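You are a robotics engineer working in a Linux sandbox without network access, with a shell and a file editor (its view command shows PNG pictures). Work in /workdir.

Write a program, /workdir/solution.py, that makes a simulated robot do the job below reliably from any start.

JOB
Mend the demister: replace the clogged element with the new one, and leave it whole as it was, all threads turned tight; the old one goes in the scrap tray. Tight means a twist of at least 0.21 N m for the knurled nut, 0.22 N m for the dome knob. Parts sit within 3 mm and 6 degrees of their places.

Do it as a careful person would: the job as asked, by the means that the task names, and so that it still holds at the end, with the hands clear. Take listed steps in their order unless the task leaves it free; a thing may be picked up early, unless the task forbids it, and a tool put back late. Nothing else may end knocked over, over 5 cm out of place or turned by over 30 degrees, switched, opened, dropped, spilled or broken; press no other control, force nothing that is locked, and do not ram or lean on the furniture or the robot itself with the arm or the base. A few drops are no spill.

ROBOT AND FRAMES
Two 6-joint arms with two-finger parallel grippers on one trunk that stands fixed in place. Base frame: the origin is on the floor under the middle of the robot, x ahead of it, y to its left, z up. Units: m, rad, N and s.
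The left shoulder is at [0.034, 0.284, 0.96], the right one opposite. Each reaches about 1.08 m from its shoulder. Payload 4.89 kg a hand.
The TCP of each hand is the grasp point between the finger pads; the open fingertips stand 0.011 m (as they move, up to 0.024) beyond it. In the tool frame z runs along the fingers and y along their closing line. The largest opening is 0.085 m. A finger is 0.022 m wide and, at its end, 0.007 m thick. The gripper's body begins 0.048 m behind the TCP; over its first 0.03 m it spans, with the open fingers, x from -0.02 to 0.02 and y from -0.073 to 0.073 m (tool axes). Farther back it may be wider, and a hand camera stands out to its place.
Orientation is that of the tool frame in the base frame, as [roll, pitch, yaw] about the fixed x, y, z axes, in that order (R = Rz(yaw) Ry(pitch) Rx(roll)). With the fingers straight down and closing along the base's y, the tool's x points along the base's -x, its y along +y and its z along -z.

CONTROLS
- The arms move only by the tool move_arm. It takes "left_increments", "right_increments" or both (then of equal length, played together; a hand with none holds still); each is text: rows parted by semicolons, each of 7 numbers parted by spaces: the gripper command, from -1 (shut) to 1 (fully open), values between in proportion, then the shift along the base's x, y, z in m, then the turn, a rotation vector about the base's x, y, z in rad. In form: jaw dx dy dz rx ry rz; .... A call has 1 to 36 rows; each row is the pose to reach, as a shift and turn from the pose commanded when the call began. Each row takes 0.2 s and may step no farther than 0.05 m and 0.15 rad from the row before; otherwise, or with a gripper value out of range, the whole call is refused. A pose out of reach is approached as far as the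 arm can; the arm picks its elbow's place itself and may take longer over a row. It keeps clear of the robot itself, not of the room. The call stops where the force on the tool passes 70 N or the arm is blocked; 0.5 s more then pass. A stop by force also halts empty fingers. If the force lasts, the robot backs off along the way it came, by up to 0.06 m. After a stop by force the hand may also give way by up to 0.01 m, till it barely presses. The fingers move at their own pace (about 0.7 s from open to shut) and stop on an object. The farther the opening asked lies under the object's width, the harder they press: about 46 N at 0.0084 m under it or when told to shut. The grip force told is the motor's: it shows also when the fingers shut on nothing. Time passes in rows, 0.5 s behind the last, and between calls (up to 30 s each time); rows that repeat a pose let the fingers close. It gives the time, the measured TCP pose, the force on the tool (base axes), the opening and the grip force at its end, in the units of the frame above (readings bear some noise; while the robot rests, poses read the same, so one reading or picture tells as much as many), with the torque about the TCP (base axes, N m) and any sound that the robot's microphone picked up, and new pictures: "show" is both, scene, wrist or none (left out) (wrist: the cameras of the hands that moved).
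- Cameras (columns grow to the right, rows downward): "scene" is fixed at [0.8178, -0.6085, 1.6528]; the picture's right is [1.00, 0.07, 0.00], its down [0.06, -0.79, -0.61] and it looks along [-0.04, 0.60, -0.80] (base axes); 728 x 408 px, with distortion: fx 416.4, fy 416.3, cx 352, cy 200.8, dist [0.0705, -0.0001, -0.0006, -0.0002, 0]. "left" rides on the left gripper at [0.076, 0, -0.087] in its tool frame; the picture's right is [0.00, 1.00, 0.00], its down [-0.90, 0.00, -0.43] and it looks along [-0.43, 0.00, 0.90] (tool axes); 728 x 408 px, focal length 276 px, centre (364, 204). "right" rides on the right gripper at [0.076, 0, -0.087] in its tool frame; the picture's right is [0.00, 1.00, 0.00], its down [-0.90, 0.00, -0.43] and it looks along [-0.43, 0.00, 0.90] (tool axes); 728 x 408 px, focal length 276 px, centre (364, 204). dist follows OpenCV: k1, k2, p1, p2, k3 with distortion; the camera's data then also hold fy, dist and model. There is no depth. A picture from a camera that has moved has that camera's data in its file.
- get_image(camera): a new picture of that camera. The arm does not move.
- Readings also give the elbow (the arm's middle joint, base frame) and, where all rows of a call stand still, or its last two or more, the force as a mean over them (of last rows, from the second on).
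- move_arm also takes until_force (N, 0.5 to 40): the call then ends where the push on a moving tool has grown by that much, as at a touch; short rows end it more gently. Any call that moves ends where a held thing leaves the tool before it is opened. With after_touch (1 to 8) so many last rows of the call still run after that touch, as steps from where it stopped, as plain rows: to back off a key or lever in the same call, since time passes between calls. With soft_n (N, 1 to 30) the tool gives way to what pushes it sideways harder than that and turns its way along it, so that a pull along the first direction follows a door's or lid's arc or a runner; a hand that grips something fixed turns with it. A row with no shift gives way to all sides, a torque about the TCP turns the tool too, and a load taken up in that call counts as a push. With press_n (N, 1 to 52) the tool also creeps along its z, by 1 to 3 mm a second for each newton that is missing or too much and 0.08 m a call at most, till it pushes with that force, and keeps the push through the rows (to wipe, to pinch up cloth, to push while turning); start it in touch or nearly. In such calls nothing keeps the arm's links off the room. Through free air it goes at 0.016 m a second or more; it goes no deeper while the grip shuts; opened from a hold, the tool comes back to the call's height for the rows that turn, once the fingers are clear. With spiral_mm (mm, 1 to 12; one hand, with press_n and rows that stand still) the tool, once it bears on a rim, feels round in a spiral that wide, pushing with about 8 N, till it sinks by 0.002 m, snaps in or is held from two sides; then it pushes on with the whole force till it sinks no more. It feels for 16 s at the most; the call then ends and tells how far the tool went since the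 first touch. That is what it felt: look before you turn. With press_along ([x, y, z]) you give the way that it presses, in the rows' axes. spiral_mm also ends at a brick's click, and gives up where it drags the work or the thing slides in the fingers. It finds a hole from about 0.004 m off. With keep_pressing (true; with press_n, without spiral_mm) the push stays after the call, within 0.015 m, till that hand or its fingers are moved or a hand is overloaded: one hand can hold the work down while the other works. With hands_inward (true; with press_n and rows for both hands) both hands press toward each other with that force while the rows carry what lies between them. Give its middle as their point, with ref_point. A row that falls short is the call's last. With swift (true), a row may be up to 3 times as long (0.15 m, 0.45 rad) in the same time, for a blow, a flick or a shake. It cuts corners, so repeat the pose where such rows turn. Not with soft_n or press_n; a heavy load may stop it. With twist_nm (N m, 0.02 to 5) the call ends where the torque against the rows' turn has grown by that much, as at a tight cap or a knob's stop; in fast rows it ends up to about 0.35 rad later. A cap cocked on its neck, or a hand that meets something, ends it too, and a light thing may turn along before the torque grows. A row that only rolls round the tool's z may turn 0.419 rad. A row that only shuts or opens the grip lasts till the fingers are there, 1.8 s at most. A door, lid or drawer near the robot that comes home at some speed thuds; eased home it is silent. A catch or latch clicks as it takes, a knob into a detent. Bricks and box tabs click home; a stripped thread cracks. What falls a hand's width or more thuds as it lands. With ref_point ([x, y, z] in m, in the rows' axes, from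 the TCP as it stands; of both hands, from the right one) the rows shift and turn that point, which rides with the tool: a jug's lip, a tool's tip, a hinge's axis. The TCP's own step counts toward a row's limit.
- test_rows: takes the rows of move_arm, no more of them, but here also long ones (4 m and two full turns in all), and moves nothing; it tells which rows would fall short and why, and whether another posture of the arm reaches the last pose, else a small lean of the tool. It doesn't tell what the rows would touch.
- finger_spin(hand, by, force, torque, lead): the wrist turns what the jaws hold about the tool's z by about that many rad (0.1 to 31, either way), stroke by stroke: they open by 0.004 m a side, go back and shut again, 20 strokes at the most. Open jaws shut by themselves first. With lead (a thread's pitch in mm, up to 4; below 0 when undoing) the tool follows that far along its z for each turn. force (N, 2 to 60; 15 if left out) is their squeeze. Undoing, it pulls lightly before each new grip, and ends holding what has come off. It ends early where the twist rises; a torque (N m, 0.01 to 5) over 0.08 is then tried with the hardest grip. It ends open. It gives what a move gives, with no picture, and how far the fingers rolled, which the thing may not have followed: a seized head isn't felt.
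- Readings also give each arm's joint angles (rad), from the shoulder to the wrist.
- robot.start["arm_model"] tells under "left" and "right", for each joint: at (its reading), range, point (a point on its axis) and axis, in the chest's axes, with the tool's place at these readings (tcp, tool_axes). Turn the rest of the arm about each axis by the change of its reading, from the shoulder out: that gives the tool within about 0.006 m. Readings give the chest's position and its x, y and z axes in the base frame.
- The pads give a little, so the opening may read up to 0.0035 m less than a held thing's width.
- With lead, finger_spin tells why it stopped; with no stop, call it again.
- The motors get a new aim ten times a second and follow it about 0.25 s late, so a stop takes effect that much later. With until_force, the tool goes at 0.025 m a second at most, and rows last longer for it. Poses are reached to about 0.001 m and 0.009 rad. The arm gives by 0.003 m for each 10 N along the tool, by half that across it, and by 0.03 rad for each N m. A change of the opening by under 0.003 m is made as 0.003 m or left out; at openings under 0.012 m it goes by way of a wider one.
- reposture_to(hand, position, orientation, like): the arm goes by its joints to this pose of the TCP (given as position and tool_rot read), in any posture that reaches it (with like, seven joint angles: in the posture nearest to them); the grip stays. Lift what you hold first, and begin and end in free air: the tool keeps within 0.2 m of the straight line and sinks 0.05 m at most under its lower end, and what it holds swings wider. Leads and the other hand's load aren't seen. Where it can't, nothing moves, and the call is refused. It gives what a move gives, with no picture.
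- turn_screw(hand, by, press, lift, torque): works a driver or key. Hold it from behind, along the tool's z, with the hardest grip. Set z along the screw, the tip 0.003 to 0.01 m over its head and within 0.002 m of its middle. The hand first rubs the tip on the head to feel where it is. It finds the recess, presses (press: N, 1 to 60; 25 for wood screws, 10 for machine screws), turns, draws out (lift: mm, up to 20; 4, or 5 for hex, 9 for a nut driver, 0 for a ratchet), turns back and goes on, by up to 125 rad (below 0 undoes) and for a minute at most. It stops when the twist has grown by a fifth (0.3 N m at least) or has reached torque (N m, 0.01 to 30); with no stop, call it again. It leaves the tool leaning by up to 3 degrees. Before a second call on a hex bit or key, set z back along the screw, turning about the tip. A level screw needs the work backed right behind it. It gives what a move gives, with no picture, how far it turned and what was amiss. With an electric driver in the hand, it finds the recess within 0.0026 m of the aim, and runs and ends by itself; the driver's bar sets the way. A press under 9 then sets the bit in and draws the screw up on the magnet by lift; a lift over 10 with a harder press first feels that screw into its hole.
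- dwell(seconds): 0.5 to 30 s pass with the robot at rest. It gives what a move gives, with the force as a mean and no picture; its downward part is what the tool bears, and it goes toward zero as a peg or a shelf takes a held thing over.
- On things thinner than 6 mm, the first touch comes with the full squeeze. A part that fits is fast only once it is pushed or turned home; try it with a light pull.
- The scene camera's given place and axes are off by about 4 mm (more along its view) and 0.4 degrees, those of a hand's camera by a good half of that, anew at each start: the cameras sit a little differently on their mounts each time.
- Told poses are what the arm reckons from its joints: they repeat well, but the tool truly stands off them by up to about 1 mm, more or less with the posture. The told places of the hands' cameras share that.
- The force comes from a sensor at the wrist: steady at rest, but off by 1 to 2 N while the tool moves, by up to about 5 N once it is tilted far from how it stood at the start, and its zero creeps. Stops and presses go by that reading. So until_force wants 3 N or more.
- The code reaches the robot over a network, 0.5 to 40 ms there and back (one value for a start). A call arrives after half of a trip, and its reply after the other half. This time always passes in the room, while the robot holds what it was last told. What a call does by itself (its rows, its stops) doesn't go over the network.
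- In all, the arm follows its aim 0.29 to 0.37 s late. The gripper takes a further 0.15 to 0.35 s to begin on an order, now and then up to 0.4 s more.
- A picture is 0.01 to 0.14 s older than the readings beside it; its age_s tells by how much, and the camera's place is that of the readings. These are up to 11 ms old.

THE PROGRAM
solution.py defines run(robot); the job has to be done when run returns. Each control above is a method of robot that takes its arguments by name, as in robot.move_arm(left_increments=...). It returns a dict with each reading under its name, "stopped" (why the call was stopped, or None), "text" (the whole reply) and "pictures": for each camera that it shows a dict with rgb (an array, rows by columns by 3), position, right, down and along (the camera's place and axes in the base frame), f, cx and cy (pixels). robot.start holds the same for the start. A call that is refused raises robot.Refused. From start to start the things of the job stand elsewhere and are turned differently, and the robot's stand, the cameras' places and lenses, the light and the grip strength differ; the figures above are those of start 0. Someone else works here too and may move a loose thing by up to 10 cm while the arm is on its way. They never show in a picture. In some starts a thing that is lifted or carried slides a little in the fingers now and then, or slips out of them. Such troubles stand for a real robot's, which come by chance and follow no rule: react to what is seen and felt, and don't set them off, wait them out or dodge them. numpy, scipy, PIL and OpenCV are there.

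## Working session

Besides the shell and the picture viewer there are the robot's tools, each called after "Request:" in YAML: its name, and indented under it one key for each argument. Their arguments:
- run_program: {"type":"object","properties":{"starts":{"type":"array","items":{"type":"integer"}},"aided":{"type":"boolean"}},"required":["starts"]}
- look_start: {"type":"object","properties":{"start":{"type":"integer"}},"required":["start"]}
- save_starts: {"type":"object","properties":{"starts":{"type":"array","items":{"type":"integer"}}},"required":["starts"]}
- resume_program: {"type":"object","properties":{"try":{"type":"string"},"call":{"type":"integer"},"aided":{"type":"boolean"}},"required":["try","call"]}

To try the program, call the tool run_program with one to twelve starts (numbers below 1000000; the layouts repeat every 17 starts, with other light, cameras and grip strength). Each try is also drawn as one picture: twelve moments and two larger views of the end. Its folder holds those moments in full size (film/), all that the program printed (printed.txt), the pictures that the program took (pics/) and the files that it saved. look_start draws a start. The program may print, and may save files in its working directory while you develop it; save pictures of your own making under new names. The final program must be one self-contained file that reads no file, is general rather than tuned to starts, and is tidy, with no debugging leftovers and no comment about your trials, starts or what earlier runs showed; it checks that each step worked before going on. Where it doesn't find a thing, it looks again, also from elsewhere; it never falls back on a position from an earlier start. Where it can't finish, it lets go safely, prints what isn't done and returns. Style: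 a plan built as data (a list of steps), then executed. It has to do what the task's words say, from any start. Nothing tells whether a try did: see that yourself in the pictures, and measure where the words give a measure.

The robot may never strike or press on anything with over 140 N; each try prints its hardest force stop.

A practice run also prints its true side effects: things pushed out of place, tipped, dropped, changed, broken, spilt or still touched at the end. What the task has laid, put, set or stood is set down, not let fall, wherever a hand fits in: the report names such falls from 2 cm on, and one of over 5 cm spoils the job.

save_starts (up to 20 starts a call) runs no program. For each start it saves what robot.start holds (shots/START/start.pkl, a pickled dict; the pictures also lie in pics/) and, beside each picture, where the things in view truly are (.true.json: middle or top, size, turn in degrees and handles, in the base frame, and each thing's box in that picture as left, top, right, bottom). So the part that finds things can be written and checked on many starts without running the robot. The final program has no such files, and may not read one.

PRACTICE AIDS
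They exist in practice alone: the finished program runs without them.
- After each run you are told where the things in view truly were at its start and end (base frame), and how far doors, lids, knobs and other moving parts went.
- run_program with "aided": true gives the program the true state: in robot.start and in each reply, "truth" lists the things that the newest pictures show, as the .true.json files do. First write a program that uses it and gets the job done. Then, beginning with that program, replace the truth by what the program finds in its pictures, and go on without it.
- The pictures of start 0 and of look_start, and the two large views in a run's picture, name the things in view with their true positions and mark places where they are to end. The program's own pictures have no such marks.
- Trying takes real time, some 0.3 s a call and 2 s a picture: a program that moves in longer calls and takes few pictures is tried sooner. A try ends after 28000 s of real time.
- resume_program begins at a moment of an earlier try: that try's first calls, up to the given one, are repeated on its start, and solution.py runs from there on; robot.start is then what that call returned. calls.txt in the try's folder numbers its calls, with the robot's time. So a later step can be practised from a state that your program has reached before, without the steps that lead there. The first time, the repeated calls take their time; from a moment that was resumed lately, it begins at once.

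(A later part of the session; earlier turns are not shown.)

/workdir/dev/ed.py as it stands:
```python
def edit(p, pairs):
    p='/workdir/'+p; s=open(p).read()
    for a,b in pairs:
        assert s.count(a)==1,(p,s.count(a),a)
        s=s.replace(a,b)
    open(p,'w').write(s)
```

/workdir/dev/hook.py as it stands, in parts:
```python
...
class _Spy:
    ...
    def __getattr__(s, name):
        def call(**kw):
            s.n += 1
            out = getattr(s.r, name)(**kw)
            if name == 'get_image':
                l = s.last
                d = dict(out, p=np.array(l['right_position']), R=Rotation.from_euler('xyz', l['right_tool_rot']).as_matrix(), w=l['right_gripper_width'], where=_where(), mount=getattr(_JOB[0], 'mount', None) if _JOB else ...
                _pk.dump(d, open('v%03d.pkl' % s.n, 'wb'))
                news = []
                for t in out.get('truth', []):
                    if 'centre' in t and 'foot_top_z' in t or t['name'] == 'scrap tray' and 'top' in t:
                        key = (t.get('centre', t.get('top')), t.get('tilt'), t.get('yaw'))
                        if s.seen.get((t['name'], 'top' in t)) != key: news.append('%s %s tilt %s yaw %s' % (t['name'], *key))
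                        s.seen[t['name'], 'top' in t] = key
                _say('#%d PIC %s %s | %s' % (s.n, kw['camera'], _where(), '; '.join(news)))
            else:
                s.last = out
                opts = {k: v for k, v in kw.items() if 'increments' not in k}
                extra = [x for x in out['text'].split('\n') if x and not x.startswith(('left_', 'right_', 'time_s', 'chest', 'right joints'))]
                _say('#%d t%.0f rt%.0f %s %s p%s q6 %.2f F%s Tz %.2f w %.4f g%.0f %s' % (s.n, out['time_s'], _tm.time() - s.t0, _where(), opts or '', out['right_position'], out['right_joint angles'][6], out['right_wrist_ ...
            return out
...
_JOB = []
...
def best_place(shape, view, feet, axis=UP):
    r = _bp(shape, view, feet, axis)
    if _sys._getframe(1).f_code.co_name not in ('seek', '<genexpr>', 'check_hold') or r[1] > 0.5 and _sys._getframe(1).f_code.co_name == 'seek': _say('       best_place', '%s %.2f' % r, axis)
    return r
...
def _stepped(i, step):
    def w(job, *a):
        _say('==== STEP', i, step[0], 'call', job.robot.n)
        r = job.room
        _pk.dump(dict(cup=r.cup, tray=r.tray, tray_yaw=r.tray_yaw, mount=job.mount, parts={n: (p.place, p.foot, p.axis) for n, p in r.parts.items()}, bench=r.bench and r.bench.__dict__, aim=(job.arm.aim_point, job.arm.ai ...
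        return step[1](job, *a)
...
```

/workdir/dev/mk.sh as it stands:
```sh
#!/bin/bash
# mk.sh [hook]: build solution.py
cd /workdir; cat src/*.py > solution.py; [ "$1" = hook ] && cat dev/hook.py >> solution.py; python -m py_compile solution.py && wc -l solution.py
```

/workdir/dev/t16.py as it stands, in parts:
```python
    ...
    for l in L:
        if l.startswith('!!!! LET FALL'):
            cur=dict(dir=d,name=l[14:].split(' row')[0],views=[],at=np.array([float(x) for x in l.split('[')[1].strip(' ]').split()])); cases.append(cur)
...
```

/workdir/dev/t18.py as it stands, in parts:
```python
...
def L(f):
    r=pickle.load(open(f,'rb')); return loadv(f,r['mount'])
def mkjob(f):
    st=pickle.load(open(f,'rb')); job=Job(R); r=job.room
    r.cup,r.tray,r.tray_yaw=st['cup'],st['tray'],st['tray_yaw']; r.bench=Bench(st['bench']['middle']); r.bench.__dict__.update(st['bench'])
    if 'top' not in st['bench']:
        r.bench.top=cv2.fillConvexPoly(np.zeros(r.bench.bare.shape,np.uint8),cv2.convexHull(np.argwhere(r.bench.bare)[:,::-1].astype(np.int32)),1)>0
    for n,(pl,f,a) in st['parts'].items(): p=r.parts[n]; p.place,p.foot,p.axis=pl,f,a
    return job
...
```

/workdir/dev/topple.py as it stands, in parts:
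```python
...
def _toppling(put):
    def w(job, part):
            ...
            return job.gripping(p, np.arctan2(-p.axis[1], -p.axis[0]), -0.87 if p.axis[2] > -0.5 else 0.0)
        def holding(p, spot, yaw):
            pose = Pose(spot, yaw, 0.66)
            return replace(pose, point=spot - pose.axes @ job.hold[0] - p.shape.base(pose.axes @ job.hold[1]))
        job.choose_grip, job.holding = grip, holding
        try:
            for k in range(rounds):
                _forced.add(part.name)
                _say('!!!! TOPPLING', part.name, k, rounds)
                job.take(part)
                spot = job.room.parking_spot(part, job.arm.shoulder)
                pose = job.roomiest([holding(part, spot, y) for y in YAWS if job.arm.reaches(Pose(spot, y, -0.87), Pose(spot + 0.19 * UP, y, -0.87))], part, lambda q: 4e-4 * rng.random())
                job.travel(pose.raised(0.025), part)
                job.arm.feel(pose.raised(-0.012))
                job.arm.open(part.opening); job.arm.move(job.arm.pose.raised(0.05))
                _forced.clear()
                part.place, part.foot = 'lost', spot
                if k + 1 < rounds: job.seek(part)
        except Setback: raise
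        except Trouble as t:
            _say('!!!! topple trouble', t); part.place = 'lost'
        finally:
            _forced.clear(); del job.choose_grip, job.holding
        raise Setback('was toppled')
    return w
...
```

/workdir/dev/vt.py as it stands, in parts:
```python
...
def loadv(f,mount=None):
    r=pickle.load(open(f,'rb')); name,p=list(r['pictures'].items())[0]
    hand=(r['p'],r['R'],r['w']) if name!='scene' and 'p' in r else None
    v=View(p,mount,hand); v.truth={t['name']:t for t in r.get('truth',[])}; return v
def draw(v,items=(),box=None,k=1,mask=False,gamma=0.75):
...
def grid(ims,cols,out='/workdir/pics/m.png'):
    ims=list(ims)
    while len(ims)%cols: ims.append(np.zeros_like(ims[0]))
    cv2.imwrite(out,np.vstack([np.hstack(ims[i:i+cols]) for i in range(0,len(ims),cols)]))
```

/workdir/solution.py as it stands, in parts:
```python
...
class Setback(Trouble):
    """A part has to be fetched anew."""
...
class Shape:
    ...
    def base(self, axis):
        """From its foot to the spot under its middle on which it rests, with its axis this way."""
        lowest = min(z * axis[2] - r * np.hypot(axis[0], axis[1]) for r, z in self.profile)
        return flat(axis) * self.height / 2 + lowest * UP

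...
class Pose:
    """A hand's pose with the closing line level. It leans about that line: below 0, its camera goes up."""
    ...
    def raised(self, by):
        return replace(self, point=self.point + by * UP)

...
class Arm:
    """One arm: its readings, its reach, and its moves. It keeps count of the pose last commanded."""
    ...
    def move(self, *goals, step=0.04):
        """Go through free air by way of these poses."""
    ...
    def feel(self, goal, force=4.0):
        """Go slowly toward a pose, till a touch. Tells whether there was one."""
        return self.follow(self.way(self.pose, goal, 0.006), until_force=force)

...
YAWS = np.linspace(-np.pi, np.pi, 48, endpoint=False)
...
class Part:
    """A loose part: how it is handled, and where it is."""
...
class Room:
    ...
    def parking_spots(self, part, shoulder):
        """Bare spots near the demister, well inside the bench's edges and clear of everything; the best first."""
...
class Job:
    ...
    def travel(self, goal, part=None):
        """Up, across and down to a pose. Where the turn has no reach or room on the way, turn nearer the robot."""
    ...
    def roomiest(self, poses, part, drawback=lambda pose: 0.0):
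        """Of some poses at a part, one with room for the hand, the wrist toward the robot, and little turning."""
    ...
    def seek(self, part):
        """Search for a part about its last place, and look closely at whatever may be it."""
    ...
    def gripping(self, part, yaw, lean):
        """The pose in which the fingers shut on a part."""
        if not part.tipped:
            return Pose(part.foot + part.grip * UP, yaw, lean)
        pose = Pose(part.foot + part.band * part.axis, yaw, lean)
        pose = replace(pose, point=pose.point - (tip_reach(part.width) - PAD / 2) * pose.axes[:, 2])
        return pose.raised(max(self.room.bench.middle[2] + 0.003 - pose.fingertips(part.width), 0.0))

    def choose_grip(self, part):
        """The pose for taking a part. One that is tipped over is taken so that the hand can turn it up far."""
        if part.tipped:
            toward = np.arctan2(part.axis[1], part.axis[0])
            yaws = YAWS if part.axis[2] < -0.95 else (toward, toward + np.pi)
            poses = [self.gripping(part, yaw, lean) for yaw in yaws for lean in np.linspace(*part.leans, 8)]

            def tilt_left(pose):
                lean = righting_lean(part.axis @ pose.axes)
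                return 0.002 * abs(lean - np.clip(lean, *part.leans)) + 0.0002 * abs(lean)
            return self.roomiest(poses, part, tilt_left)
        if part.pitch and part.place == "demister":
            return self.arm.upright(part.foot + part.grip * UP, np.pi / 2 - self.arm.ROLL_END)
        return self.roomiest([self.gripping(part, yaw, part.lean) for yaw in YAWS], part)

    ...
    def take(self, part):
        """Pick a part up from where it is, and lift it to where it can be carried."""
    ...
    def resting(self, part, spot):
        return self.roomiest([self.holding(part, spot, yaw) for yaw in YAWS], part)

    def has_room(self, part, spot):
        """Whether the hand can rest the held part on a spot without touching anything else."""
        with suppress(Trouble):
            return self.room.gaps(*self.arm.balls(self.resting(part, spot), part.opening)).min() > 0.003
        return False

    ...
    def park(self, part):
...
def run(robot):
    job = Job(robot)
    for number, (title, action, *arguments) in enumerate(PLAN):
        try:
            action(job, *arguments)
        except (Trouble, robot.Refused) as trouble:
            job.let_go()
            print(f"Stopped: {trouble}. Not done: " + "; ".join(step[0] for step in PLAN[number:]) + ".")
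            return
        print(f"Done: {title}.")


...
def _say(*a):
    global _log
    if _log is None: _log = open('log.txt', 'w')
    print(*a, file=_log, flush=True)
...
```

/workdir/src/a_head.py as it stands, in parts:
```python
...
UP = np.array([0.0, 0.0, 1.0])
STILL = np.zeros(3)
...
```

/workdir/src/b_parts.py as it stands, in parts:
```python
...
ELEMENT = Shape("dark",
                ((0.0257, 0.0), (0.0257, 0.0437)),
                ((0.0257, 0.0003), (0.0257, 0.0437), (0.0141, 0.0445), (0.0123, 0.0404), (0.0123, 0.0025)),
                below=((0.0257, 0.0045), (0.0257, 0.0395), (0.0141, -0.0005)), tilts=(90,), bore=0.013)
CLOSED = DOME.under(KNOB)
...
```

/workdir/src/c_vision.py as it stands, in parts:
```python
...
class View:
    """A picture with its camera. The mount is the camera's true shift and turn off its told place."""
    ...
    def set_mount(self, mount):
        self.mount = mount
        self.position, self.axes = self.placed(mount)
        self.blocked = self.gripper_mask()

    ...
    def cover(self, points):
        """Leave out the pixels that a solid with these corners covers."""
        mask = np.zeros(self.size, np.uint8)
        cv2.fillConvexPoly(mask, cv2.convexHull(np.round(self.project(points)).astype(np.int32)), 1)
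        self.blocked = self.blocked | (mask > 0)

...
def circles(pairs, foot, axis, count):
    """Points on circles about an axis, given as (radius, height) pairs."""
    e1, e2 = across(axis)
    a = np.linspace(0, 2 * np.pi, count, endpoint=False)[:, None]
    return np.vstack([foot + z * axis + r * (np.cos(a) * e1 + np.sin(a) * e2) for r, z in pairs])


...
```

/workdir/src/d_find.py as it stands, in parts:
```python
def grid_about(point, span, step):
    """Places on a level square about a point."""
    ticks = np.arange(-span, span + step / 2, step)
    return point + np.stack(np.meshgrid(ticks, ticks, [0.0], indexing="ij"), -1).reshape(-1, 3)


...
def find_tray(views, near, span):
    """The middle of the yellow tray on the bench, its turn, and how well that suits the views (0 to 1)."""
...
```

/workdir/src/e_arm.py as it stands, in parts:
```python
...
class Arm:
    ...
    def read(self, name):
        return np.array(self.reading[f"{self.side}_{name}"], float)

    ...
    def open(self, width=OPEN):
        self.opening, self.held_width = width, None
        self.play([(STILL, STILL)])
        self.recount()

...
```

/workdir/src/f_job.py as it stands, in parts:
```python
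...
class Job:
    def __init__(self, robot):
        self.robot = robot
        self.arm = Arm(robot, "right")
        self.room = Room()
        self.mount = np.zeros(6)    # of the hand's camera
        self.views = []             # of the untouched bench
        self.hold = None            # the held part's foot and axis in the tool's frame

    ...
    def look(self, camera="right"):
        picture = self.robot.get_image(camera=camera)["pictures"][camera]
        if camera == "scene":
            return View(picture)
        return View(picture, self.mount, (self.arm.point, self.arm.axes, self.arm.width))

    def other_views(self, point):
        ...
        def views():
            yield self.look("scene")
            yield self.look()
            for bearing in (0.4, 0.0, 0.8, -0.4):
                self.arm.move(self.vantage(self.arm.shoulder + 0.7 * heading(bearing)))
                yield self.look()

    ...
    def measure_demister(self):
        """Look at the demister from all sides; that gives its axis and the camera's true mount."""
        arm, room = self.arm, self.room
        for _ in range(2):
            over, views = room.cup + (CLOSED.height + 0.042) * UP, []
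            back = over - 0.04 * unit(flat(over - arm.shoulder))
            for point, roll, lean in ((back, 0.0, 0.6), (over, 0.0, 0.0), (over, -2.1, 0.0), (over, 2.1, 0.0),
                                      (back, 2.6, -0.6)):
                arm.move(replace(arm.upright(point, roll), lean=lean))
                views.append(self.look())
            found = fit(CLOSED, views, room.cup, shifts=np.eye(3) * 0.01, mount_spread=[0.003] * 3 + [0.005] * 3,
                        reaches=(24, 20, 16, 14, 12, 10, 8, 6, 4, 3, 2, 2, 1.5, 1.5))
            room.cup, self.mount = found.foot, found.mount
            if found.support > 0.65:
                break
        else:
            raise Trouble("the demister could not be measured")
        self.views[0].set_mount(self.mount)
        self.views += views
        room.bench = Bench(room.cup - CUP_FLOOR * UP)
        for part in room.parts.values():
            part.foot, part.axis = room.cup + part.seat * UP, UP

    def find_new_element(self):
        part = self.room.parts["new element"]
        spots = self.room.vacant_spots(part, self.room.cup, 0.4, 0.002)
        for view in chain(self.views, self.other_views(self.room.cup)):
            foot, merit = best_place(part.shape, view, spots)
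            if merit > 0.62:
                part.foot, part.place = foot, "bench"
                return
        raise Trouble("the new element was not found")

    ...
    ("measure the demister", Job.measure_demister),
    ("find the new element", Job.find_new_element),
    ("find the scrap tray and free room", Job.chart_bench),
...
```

View /workdir/runs/019_start120/film.png

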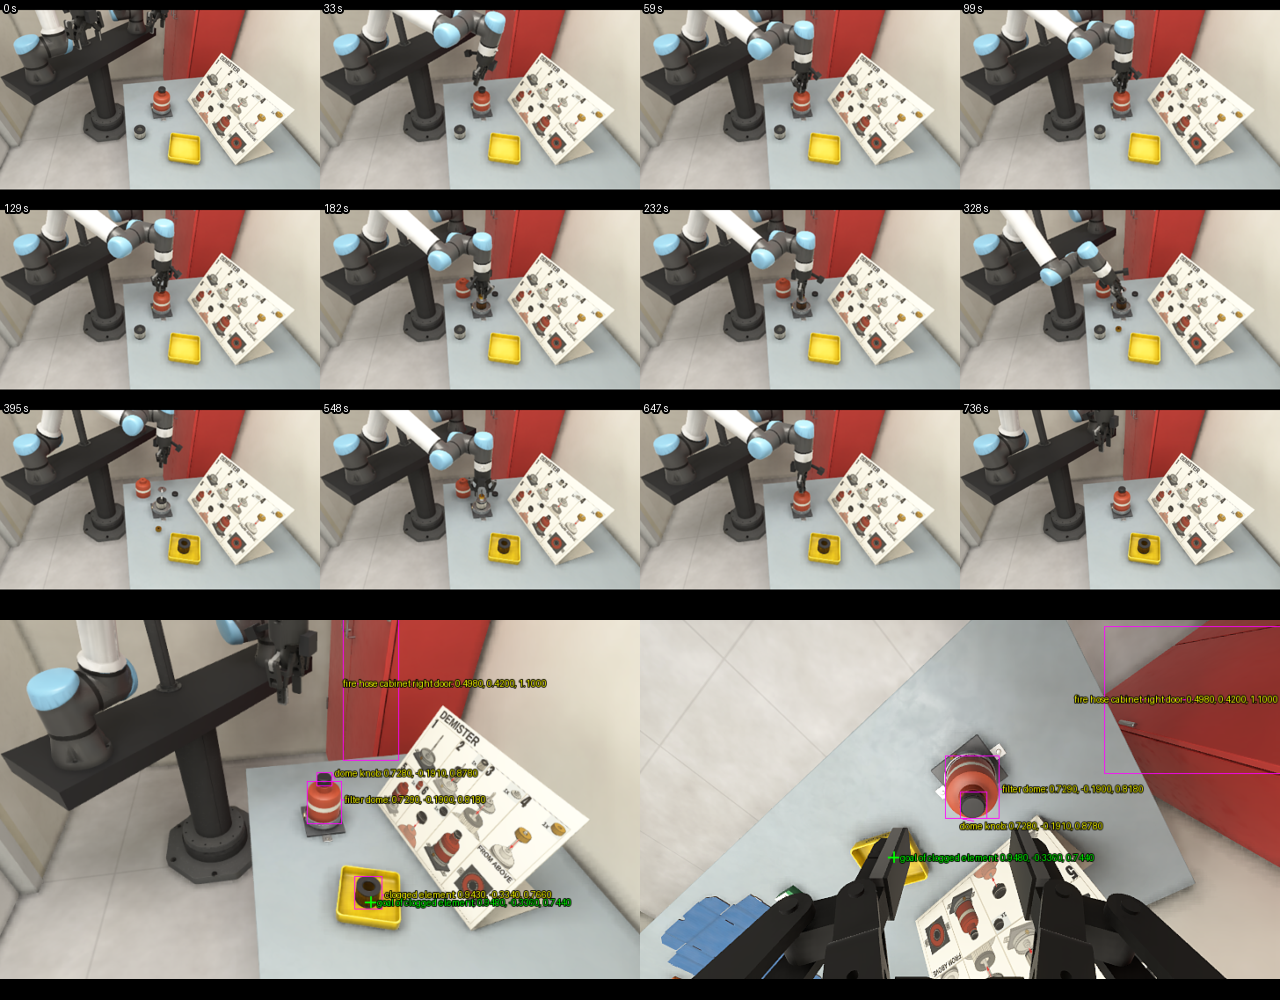

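```bash
cd /workdir && cat > dev/f.sh <<'E'
#!/bin/bash
awk -v a=$2 -v b=$3 '/^#/{n=substr($1,2)+0} n>=a&&n<=b' /workdir/runs/$1/log.txt | sed 's/stopped in row/STOP/; s/(right hand): the force on the tool changed by as much as was asked.*//; s/<<genexpr>//' | cut -c1-${4:-230}
E
chmod +x dev/f.sh; dev/f.sh 019_start126 285 299; echo; dev/f.sh 019_start124 198 209 330; echo; grep -n "find_tray" runs/019_start*/log.txt | sed 's/runs.019_start//; s/.log.txt//'
```

```text
#285 t585 rt1306 move<travel<reach_for  p[0.7232, 0.025, 0.9275] q6 1.08 F[-0.3, 0.4, 0.4] Tz 0.00 w 0.0573 g0 
#286 t586 rt1309 feel<reach_for<take {'until_force': 5.0} p[0.7234, 0.0249, 0.8956] q6 1.08 F[0.0, 0.6, 0.3] Tz 0.01 w 0.0573 g0 
#287 PIC right look<sight<reach_for | 
       best_place [0.7112 0.0137 0.7393] 0.06 [0. 0. 1.]
       fit foot [0.7245 0.0247 0.7393] axis [0. 0. 1.] support 0.08 n 411
#288 t588 rt1312 move<reach_for<take  p[0.7231, 0.0247, 0.9447] q6 1.08 F[-0.1, 0.9, -0.9] Tz -0.01 w 0.0573 g0 
#289 PIC right look<other_views<seek<reach_for | 
       best_place [0.6602 0.0307 0.7393] 0.68 [0. 0. 1.]
#290 t591 rt1318 move<travel<close_views<inspect  p[0.6596, 0.0309, 0.9277] q6 2.10 F[0.4, -0.1, -0.4] Tz 0.01 w 0.0573 g0 
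#291 PIC right look<close_views<inspect<seek | 
#292 t596 rt1325 move<travel<close_views<inspect  p[0.6605, 0.0311, 0.9277] q6 0.00 F[-0.7, -0.1, -0.2] Tz -0.02 w 0.0573 g0 
#293 PIC right look<close_views<inspect<seek | 
#294 t601 rt1333 move<travel<close_views<inspect  p[0.6602, 0.031, 0.9271] q6 -2.10 F[-0.5, 0.6, -0.3] Tz -0.02 w 0.0573 g0 
#295 PIC right look<close_views<inspect<seek | 
       fit foot [0.6584 0.0302 0.7389] axis [ 0.0058 -0.0009  1.    ] support 0.84 n 1182
       fit foot [0.6585 0.0546 0.8276] axis [ 0.0093 -0.6619 -0.7496] support 0.33 n 789
       fit foot [0.6507 0.0519 0.827 ] axis [ 0.2231 -0.6077 -0.7622] support 0.30 n 787
       fit foot [0.6528 0.0412 0.8391] axis [-0.032  -0.0182 -0.9993] support 0.29 n 652
#296 t608 rt1350 move<travel<reach_for  p[0.6589, 0.0307, 0.9272] q6 -2.15 F[-0.2, 0.3, -0.4] Tz 0.00 w 0.0573 g0 
#297 t610 rt1353 feel<reach_for<take {'until_force': 5.0} p[0.6591, 0.0306, 0.8952] q6 -2.15 F[-0.3, 0.2, 0.2] Tz 0.02 w 0.0573 g0 
#298 PIC right look<sight<reach_for | 
       best_place [0.6587 0.0302 0.7389] 0.87 [0. 0. 1.]
       fit foot [0.6586 0.0305 0.7389] axis [0. 0. 1.] support 0.92 n 412
#299 t613 rt1358 feel<reach_for<take {'until_force': 5.0} p[0.6584, 0.0308, 0.8449] q6 -2.15 F[-0.4, 0.2, 0.0] Tz 0.01 w 0.0573 g0 

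#198 t378 rt871 move<travel<carry<lower_on_stud  p[0.7637, -0.0853, 0.9365] q6 2.89 F[-0.5, 0.0, -0.3] Tz -0.01 w 0.0517 g38 
#199 PIC right look<check_hold<carry<lower_on_stud | 
       fit foot [ 0.7642 -0.0852  0.8994] axis [0.0007 0.0004 1.    ] support 0.97 n 306
       fit foot [ 0.7642 -0.0852  0.8994] axis [0.0021 0.0012 1.    ] support 0.97 n 306
#200 t379 rt874 move<lower_on_stud<mount_part<transfer  p[0.7636, -0.0854, 0.9267] q6 2.89 F[-0.3, -0.2, 0.1] Tz 0.01 w 0.0517 g38 
#201 PIC right look<check_hold<lower_on_stud<mount_part | 
       fit foot [ 0.764  -0.0854  0.8897] axis [0.0011 0.0006 1.    ] support 0.97 n 306
       fit foot [ 0.764  -0.0854  0.8897] axis [0.0019 0.0011 1.    ] support 0.97 n 306
#202 t380 rt877 move<lower_on_stud<mount_part<transfer  p[0.7636, -0.0854, 0.9269] q6 2.89 F[-0.5, -0.4, 0.0] Tz 0.01 w 0.0517 g38 
#203 t386 rt887 feel<lower_on_stud<mount_part<transfer {'until_force': 4.0} p[0.7637, -0.0854, 0.8121] q6 2.89 F[-0.3, -0.3, -0.6] Tz 0.01 w 0.0517 g38 STOP 21 
#204 t404 rt926 spiral<lower_on_stud<mount_part<transfer {'press_n': 8, 'spiral_mm': 4, 'press_along': [0, 0, -1]} p[0.7629, -0.0845, 0.8048] q6 2.91 F[-10.2, -14.5, 8.4] Tz -0.06 w 0.0517 g38 the right tool went since the first touch: [-0.0002, 0.0013, 0.0003]
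#205 t404 rt928 spiral<lower_on_stud<mount_part<transfer  p[0.7627, -0.0845, 0.8048] q6 2.91 F[-5.5, -8.7, 7.3] Tz -0.09 w 0.0517 g38 
#206 t406 rt931 open<release<mount_part<transfer  p[0.7625, -0.0846, 0.8049] q6 2.91 F[-1.1, 0.4, -0.2] Tz -0.06 w 0.0683 g0 
#207 t408 rt933 move<release<mount_part<transfer  p[0.763, -0.0818, 0.8505] q6 2.92 F[-0.2, 0.2, -1.3] Tz -0.01 w 0.0683 g0 
#208 t408 rt935 move<release<mount_part<transfer  p[0.7622, -0.0846, 0.855] q6 2.92 F[-0.4, 0.8, -0.4] Tz -0.08 w 0.0683 g0 
#209 PIC right look<sight<release<mount_part | 
       best_place [ 0.7625 -0.086   0.7675] 0.82 [0. 0. 1.]
       fit foot [ 0.7629 -0.0851  0.7675] axis [0. 0. 1.] support 0.87 n 278
==== STEP 11 fit the clamp plate call 209

119:26:       find_tray [ 0.8759 -0.2299  0.7396] 0.52 0.94
119:272:       find_tray [ 0.8799 -0.2499  0.7396] 0.52 0.87
119:278:       find_tray [ 0.8739 -0.2539  0.7396] 0.52 0.82
120:26:       find_tray [ 0.9448 -0.3358  0.74  ] 0.52 0.94
120:255:       find_tray [ 0.9448 -0.3358  0.74  ] 0.52 0.83
121:26:       find_tray [ 0.9551 -0.1194  0.7398] 0.52 0.93
121:252:       find_tray [ 0.9591 -0.1234  0.7398] 0.52 0.91
122:26:       find_tray [ 0.9232 -0.3592  0.7395] 0.92 0.95
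122:256:       find_tray [ 0.9332 -0.3652  0.7395] 0.92 0.77
123:28:       find_tray [ 0.8559 -0.2946  0.7399] 0.52 0.94
123:257:       find_tray [ 0.8639 -0.3066  0.7399] 0.52 0.87
123:263:       find_tray [ 0.8639 -0.3066  0.7399] 0.52 0.88
124:26:       find_tray [ 0.9989 -0.2258  0.7395] 0.52 0.94
124:254:       find_tray [ 0.9949 -0.2258  0.7395] 0.52 0.85
125:26:       find_tray [ 0.9251 -0.3567  0.7401] 1.31 0.97
125:252:       find_tray [ 0.9251 -0.3607  0.7401] 1.31 0.83
126:26:       find_tray [ 0.9157 -0.3479  0.7393] 0.92 0.93
126:259:       find_tray [ 0.9237 -0.3539  0.7393] 0.92 0.93
127:26:       find_tray [ 0.9519 -0.1653  0.7404] 0.00 0.97
127:255:       find_tray [ 0.9479 -0.1693  0.7404] 0.00 0.85
128:26:       find_tray [ 0.9639 -0.3818  0.7396] 1.05 0.98
128:263:       find_tray [ 0.9639 -0.3858  0.7396] 1.05 0.86
129:26:       find_tray [ 0.9701 -0.2303  0.7398] 0.92 0.92
129:253:       find_tray [ 0.9741 -0.2343  0.7398] 0.92 0.91
130:26:       find_tray [ 0.8629 -0.428   0.7405] 1.31 0.95
130:253:       find_tray [ 0.8629 -0.432   0.7405] 1.18 0.89
```

```bash
cd /workdir && dev/f.sh 019_start119 150 161; cat > dev/t27.py <<'E'
exec(open('/workdir/dev/t18.py').read().split("if __name__")[0])
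import re
d='runs/019_start119/'
log=open(d+'log.txt').read()
n=[int(x) for x in re.findall(r'#(\d+) PIC \w+ look<(?:scrap|check_hold<carry<scrap)',log)]
print(n)
ims=[draw(L(d+'v155.pkl')),draw(L(d+'v159.pkl'))]+[draw(L(d+'v%03d.pkl'%i)) for i in n[:2]]
grid(ims,2)
E
python dev/t27.py
```

```text
#150 PIC right look<sight<release<set_down | 
       best_place [ 0.6349 -0.1189  0.7396] 0.86 [0. 0. 1.]
       fit foot [ 0.6343 -0.1185  0.7396] axis [0. 0. 1.] support 0.82 n 118
==== STEP 8 lift the clamp plate off call 150
#151 t290 rt603 move<travel<reach_for  p[0.7632, -0.0842, 0.9274] q6 -2.74 F[-0.7, -0.3, -0.8] Tz -0.02 w 0.0409 g0 
#152 t292 rt607 feel<reach_for<take {'until_force': 5.0} p[0.7636, -0.084, 0.8912] q6 -2.74 F[0.2, 0.2, -0.4] Tz -0.01 w 0.0409 g0 
#153 PIC right look<sight<reach_for | 
       best_place [ 0.7639 -0.0839  0.8116] 0.68 [0. 0. 1.]
       fit foot [ 0.7643 -0.0841  0.8116] axis [0. 0. 1.] support 0.80 n 248
#154 t295 rt614 feel<reach_for<take {'until_force': 5.0} p[0.7634, -0.0843, 0.8411] q6 -2.74 F[0.8, -0.9, -0.9] Tz -0.02 w 0.0409 g0 
#155 PIC right look<sight<reach_for | 
       best_place [ 0.7643 -0.0841  0.8116] 0.72 [0. 0. 1.]
       fit foot [ 0.7642 -0.0842  0.8116] axis [0. 0. 1.] support 0.58 n 255
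#156 t296 rt621 move<reach_for<take  p[0.7635, -0.0843, 0.8412] q6 -2.74 F[0.8, -0.3, -0.5] Tz -0.02 w 0.0409 g0 
#157 t297 rt628 shut<grasp<take  p[0.7635, -0.0845, 0.8413] q6 -2.74 F[0.0, -1.0, -0.1] Tz -0.01 w 0.0236 g42 
#158 t302 rt640 feel<take<transfer {'until_force': 15.0} p[0.7632, -0.0847, 0.9293] q6 -2.74 F[-0.2, -0.1, -1.3] Tz -0.06 w 0.0236 g42 
#159 PIC right look<check_hold<take<transfer | 
       fit foot [ 0.7647 -0.0837  0.9004] axis [-0.0007 -0.0019  1.    ] support 0.66 n 229
       fit foot [ 0.7649 -0.0837  0.9007] axis [-0.0073 -0.001   1.    ] support 0.67 n 229
       fit foot [ 0.755  -0.0829  0.8836] axis [ 0.4642 -0.0637  0.8834] support 0.53 n 163
       fit foot [ 0.7529 -0.0827  0.8818] axis [ 0.3695 -0.0512  0.9278] support 0.52 n 212
       fit foot [ 0.7566 -0.083   0.8865] axis [ 0.2999 -0.042   0.953 ] support 0.52 n 218
       fit foot [ 0.7541 -0.0826  0.8789] axis [ 0.2112 -0.0302  0.977 ] support 0.51 n 225
       fit foot [ 0.7614 -0.0832  0.8933] axis [-0.0642  0.0066  0.9979] support 0.61 n 226
       fit foot [ 0.7581 -0.0832  0.88  ] axis [-0.1576  0.0191  0.9873] support 0.43 n 235
       fit foot [ 0.7629 -0.0841  0.8876] axis [-0.2884  0.0367  0.9568] support 0.47 n 232
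       fit foot [ 0.7611 -0.0832  0.88  ] axis [-0.3956  0.0512  0.917 ] support 0.53 n 219
       fit foot [ 0.7628 -0.0833  0.8814] axis [-0.499   0.0652  0.8642] support 0.57 n 220
#160 t305 rt651 move<travel<carry<park  p[0.7211, -0.214, 0.9288] q6 -2.12 F[-0.4, -0.2, -0.6] Tz -0.02 w 0.0236 g42 
#161 t306 rt654 move<travel<carry<park  p[0.7224, -0.2129, 0.93] q6 -2.12 F[0.0, -0.5, -1.7] Tz -0.03 w 0.0236 g42 
[180, 181, 183, 184]
```

View /workdir/pics/m.png

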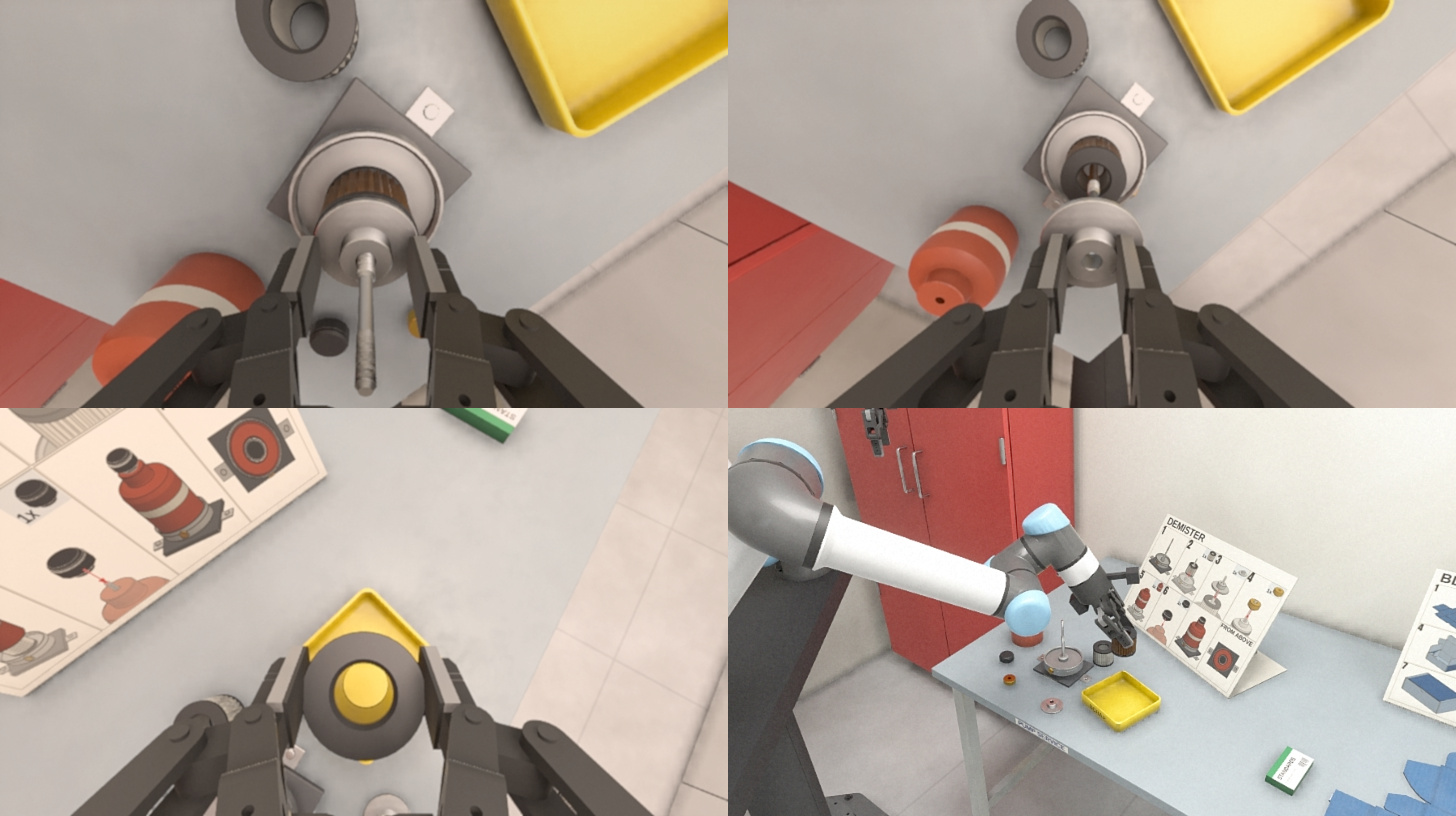

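```bash
cd /workdir && python - <<'E'
import sys; sys.path.insert(0,'dev')
from ed import edit
edit('src/f_job.py',[
("""        self.mount = np.zeros(6)    # of the hand's camera
""","""        self.mounts = {"right": np.zeros(6), "scene": np.zeros(6)}
"""),
("""        if camera == "scene":
            return View(picture)
        return View(picture, self.mount, (self.arm.point, self.arm.axes, self.arm.width))
""","""        hand = (self.arm.point, self.arm.axes, self.arm.width) if camera == "right" else None
        return View(picture, self.mounts[camera], hand)
"""),
("room.cup, self.mount = found.foot, found.mount","room.cup, self.mounts[\"right\"] = found.foot, found.mount"),
("self.views[0].set_mount(self.mount)","self.views[0].set_mount(found.mount)"),
("""    def find_new_element(self):""","""    def align_scene_camera(self):
        \"\"\"Shift the scene camera so that its first picture shows the demister where it was measured.\"\"\"
        view = View(self.robot.start["pictures"]["scene"])
        foot, merit = best_place(CLOSED, view, grid_about(self.room.cup, 0.04, 0.002))
        if merit > 0.5:
            self.mounts["scene"] = np.r_[(self.room.cup - foot) @ view.axes, STILL]

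    def find_new_element(self):"""),
("""    ("find the new element",""","""    ("align the scene camera", Job.align_scene_camera),
    ("find the new element","""),
])
edit('dev/hook.py',[("mount=getattr(_JOB[0], 'mount', None) if _JOB else None","mount=_JOB[0].mounts[kw['camera']] if _JOB else None"),("mount=job.mount,","mount=job.mounts['right'],")])
E
cat > dev/t28.py <<'E'
exec(open('/workdir/dev/t18.py').read().split("if __name__")[0])
import re
truth={119:(0.874,-0.232),120:(0.947,-0.336),121:(0.955,-0.123),122:(0.926,-0.364),123:(0.856,-0.297),124:(1.0,-0.226),125:(0.925,-0.356),126:(0.918,-0.348),127:(0.95,-0.168),128:(0.967,-0.386),129:(0.974,-0.232),130:(0.867,-0.434)}
for s,t in truth.items():
    d='runs/019_start%d/'%s; log=open(d+'log.txt').read()
    n=[int(x) for x in re.findall(r'#(\d+) PIC \w+ look<(?:scrap|check_hold<carry<scrap)',log)]
    job=mkjob(d+'state09.pkl'); cup=job.room.cup
    v0=loadv(d+'v002.pkl'); foot,merit=best_place(CLOSED,v0,grid_about(cup,0.04,0.002)); m=np.r_[(cup-foot)@v0.axes,STILL]
    h=L(d+'v%03d.pkl'%n[0]); tcp,ax,_=h.hand; h.cover(circles(ELEMENT.profile,tcp-0.037*UP,UP,16))
    out=[]
    for mm in (None,m):
        sc=loadv(d+'v%03d.pkl'%n[1],mm)
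        for vs in ([sc],[sc,h]):
            p,_,me=find_tray(vs,job.room.tray,0.14); out.append('%s %.2f'%(((p[:2]-t)*1000).round(),me))
    print(s,'%.2f'%merit,((cup-foot)*1000).round(),*out,sep=' | ')
E
python dev/t28.py
```

```text
119 | 0.72 | [ 2. 24.  0.] | [ -2. -22.] 0.88 | [  6. -18.] 0.87 | [-0.  2.] 0.87 | [-0.  2.] 0.88
120 | 0.74 | [ 6. -4.  0.] | [-6.  0.] 0.88 | [-2.  0.] 0.83 | [-1. -2.] 0.86 | [ 2. -4.] 0.88
121 | 0.82 | [-6.  4.  0.] | [ 6. -4.] 0.81 | [ 4. -0.] 0.91 | [ 0. -0.] 0.82 | [ 0. -0.] 0.94
122 | 0.73 | [-8.  4.  0.] | [ 7. -1.] 0.77 | [ 7. -1.] 0.77 | [-1.  3.] 0.77 | [1. 1.] 0.78
123 | 0.77 | [-8.  8.  0.] | [  8. -10.] 0.87 | [  8. -10.] 0.87 | [-0. -2.] 0.87 | [-0. -2.] 0.89
124 | 0.75 | [6. 2. 0.] | [-9.  0.] 0.89 | [-5.  0.] 0.85 | [-1.  4.] 0.89 | [-1.  2.] 0.89
125 | 0.78 | [-4. -0.  0.] | [ 0. -5.] 0.76 | [ 0. -5.] 0.83 | [-4. -5.] 0.76 | [ 0. -5.] 0.82
126 | 0.72 | [-6.  6.  0.] | [ 2. -8.] 0.91 | [ 6. -6.] 0.93 | [-2. -2.] 0.91 | [-2.  0.] 0.93
127 | 0.77 | [ 6. -0.  0.] | [-6. -1.] 0.87 | [-2. -1.] 0.85 | [ 2. -1.] 0.87 | [ 2. -1.] 0.88
128 | 0.74 | [ 8. -0.  0.] | [-7.  0.] 0.81 | [-3.  0.] 0.86 | [1. 0.] 0.81 | [3. 0.] 0.87
129 | 0.79 | [-4.  2.  0.] | [ 0. -2.] 0.88 | [ 0. -2.] 0.91 | [-4. -2.] 0.87 | [0. 2.] 0.92
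130 | 0.82 | [ 2. -0.  0.] | [-6.  4.] 0.85 | [-4.  2.] 0.89 | [-4.  4.] 0.86 | [-2.  2.] 0.88
```

```bash
cd /workdir && cat > dev/exp2.py <<'E'

# ======================= drop + topple experiment
_forced = set(); _done = set(); _rng = []; _busy = []
Part.tipped = property(lambda s: s.axis[2] < 0.98 or s.name in _forced)
def _random():
    if not _rng:
        c = _JOB[0].room.cup; _rng.append(np.random.default_rng(int(abs(c[0] * 1e7 + c[1] * 1e8))))
    return _rng[0]
_play = Arm.play
def _dropping(self, rows, **options):
    job = _JOB[0] if _JOB else None
    held = job and next((p for p in job.room.parts.values() if p.place == 'hand'), None)
    if held and self.held_width and not options and not _busy and len(rows) >= 3 and _sys._getframe(1).f_code.co_name == 'follow' and not held.tipped and _random().random() < DROP_P:
        k = _random().integers(0, len(rows) - 1)
        rows = (rows + rows[-1:] * 3)[:k + 4]
        text = '; '.join(' '.join('%.5f' % v for v in (-1 if i < k else 2 * (self.held_width + 0.008) / 0.085 - 1, *s, *r)) for i, (s, r) in enumerate(rows))
        self.reading = self.robot.move_arm(right_increments=text)
        self.aim_point, self.aim_axes, self.held_width = self.point, self.axes, None
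        _say('!!!! LET FALL', held.name, 'row', k, 'at', self.point)
        raise Setback('was let fall')
    return _play(self, rows, **options)
Arm.play = _dropping
def _toppling(put):
    def w(job, part):
        if part.name in _done or part.name not in TOPPLE: return put(job, part)
        _done.add(part.name); _busy.append(1)
        try:
            job.park(part)
            def grip(p):
                lo, hi = p.leans
                if p.axis[2] > 0.98: return job.roomiest([job.gripping(p, y, l) for y in YAWS for l in (lo, hi)], p)
                toward = np.arctan2(p.axis[1], p.axis[0])
                return job.roomiest([job.gripping(p, toward + np.pi, lo), job.gripping(p, toward, hi)], p)
            job.choose_grip = grip
            for k in range(TOPPLE[part.name]):
                _forced.add(part.name); _say('!!!! TOPPLING', part.name, k)
                job.take(part)
                lean = part.leans[int(job.arm.pose.lean < 0)]
                def holding(p, spot, yaw):
                    pose = Pose(spot, yaw, lean)
                    return replace(pose, point=spot - pose.axes @ job.hold[0] - p.shape.base(pose.axes @ job.hold[1]))
                job.holding = holding
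                spot = next(s for s in job.room.parking_spots(part, job.arm.shoulder) if job.has_room(part, s))
                pose = job.resting(part, spot)
                job.travel(pose.raised(0.025), part)
                job.arm.feel(pose.raised(-0.012))
                job.arm.open(part.opening); job.arm.move(job.arm.pose.raised(0.05))
                _forced.clear()
                part.place, part.foot = 'lost', spot
                if k + 1 < TOPPLE[part.name]: job.seek(part)
        except Setback: raise
        except Trouble as t:
            _say('!!!! topple trouble', t); part.place = 'lost'
        finally:
            _forced.clear(); _busy.clear(); job.__dict__.pop('choose_grip', None); job.__dict__.pop('holding', None)
        raise Setback('was toppled')
    return w
PLAN = [(s[0], s[1], s[2], _toppling(s[3])) if len(s) == 4 else s for s in PLAN]
E
dev/mk.sh hook; cat dev/exp2.py >> solution.py; printf 'DROP_P = 0.10\nTOPPLE = {"clamp plate": 1}\n' >> solution.py; python -m py_compile solution.py; sed -i 's/^        print(f"Done: {title}.")$/        pass/' solution.py; tail -3 solution.py
```

```text
1424 solution.py
PLAN = [(s[0], s[1], s[2], _toppling(s[3])) if len(s) == 4 else s for s in PLAN]
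DROP_P = 0.10
TOPPLE = {"clamp plate": 1}
```

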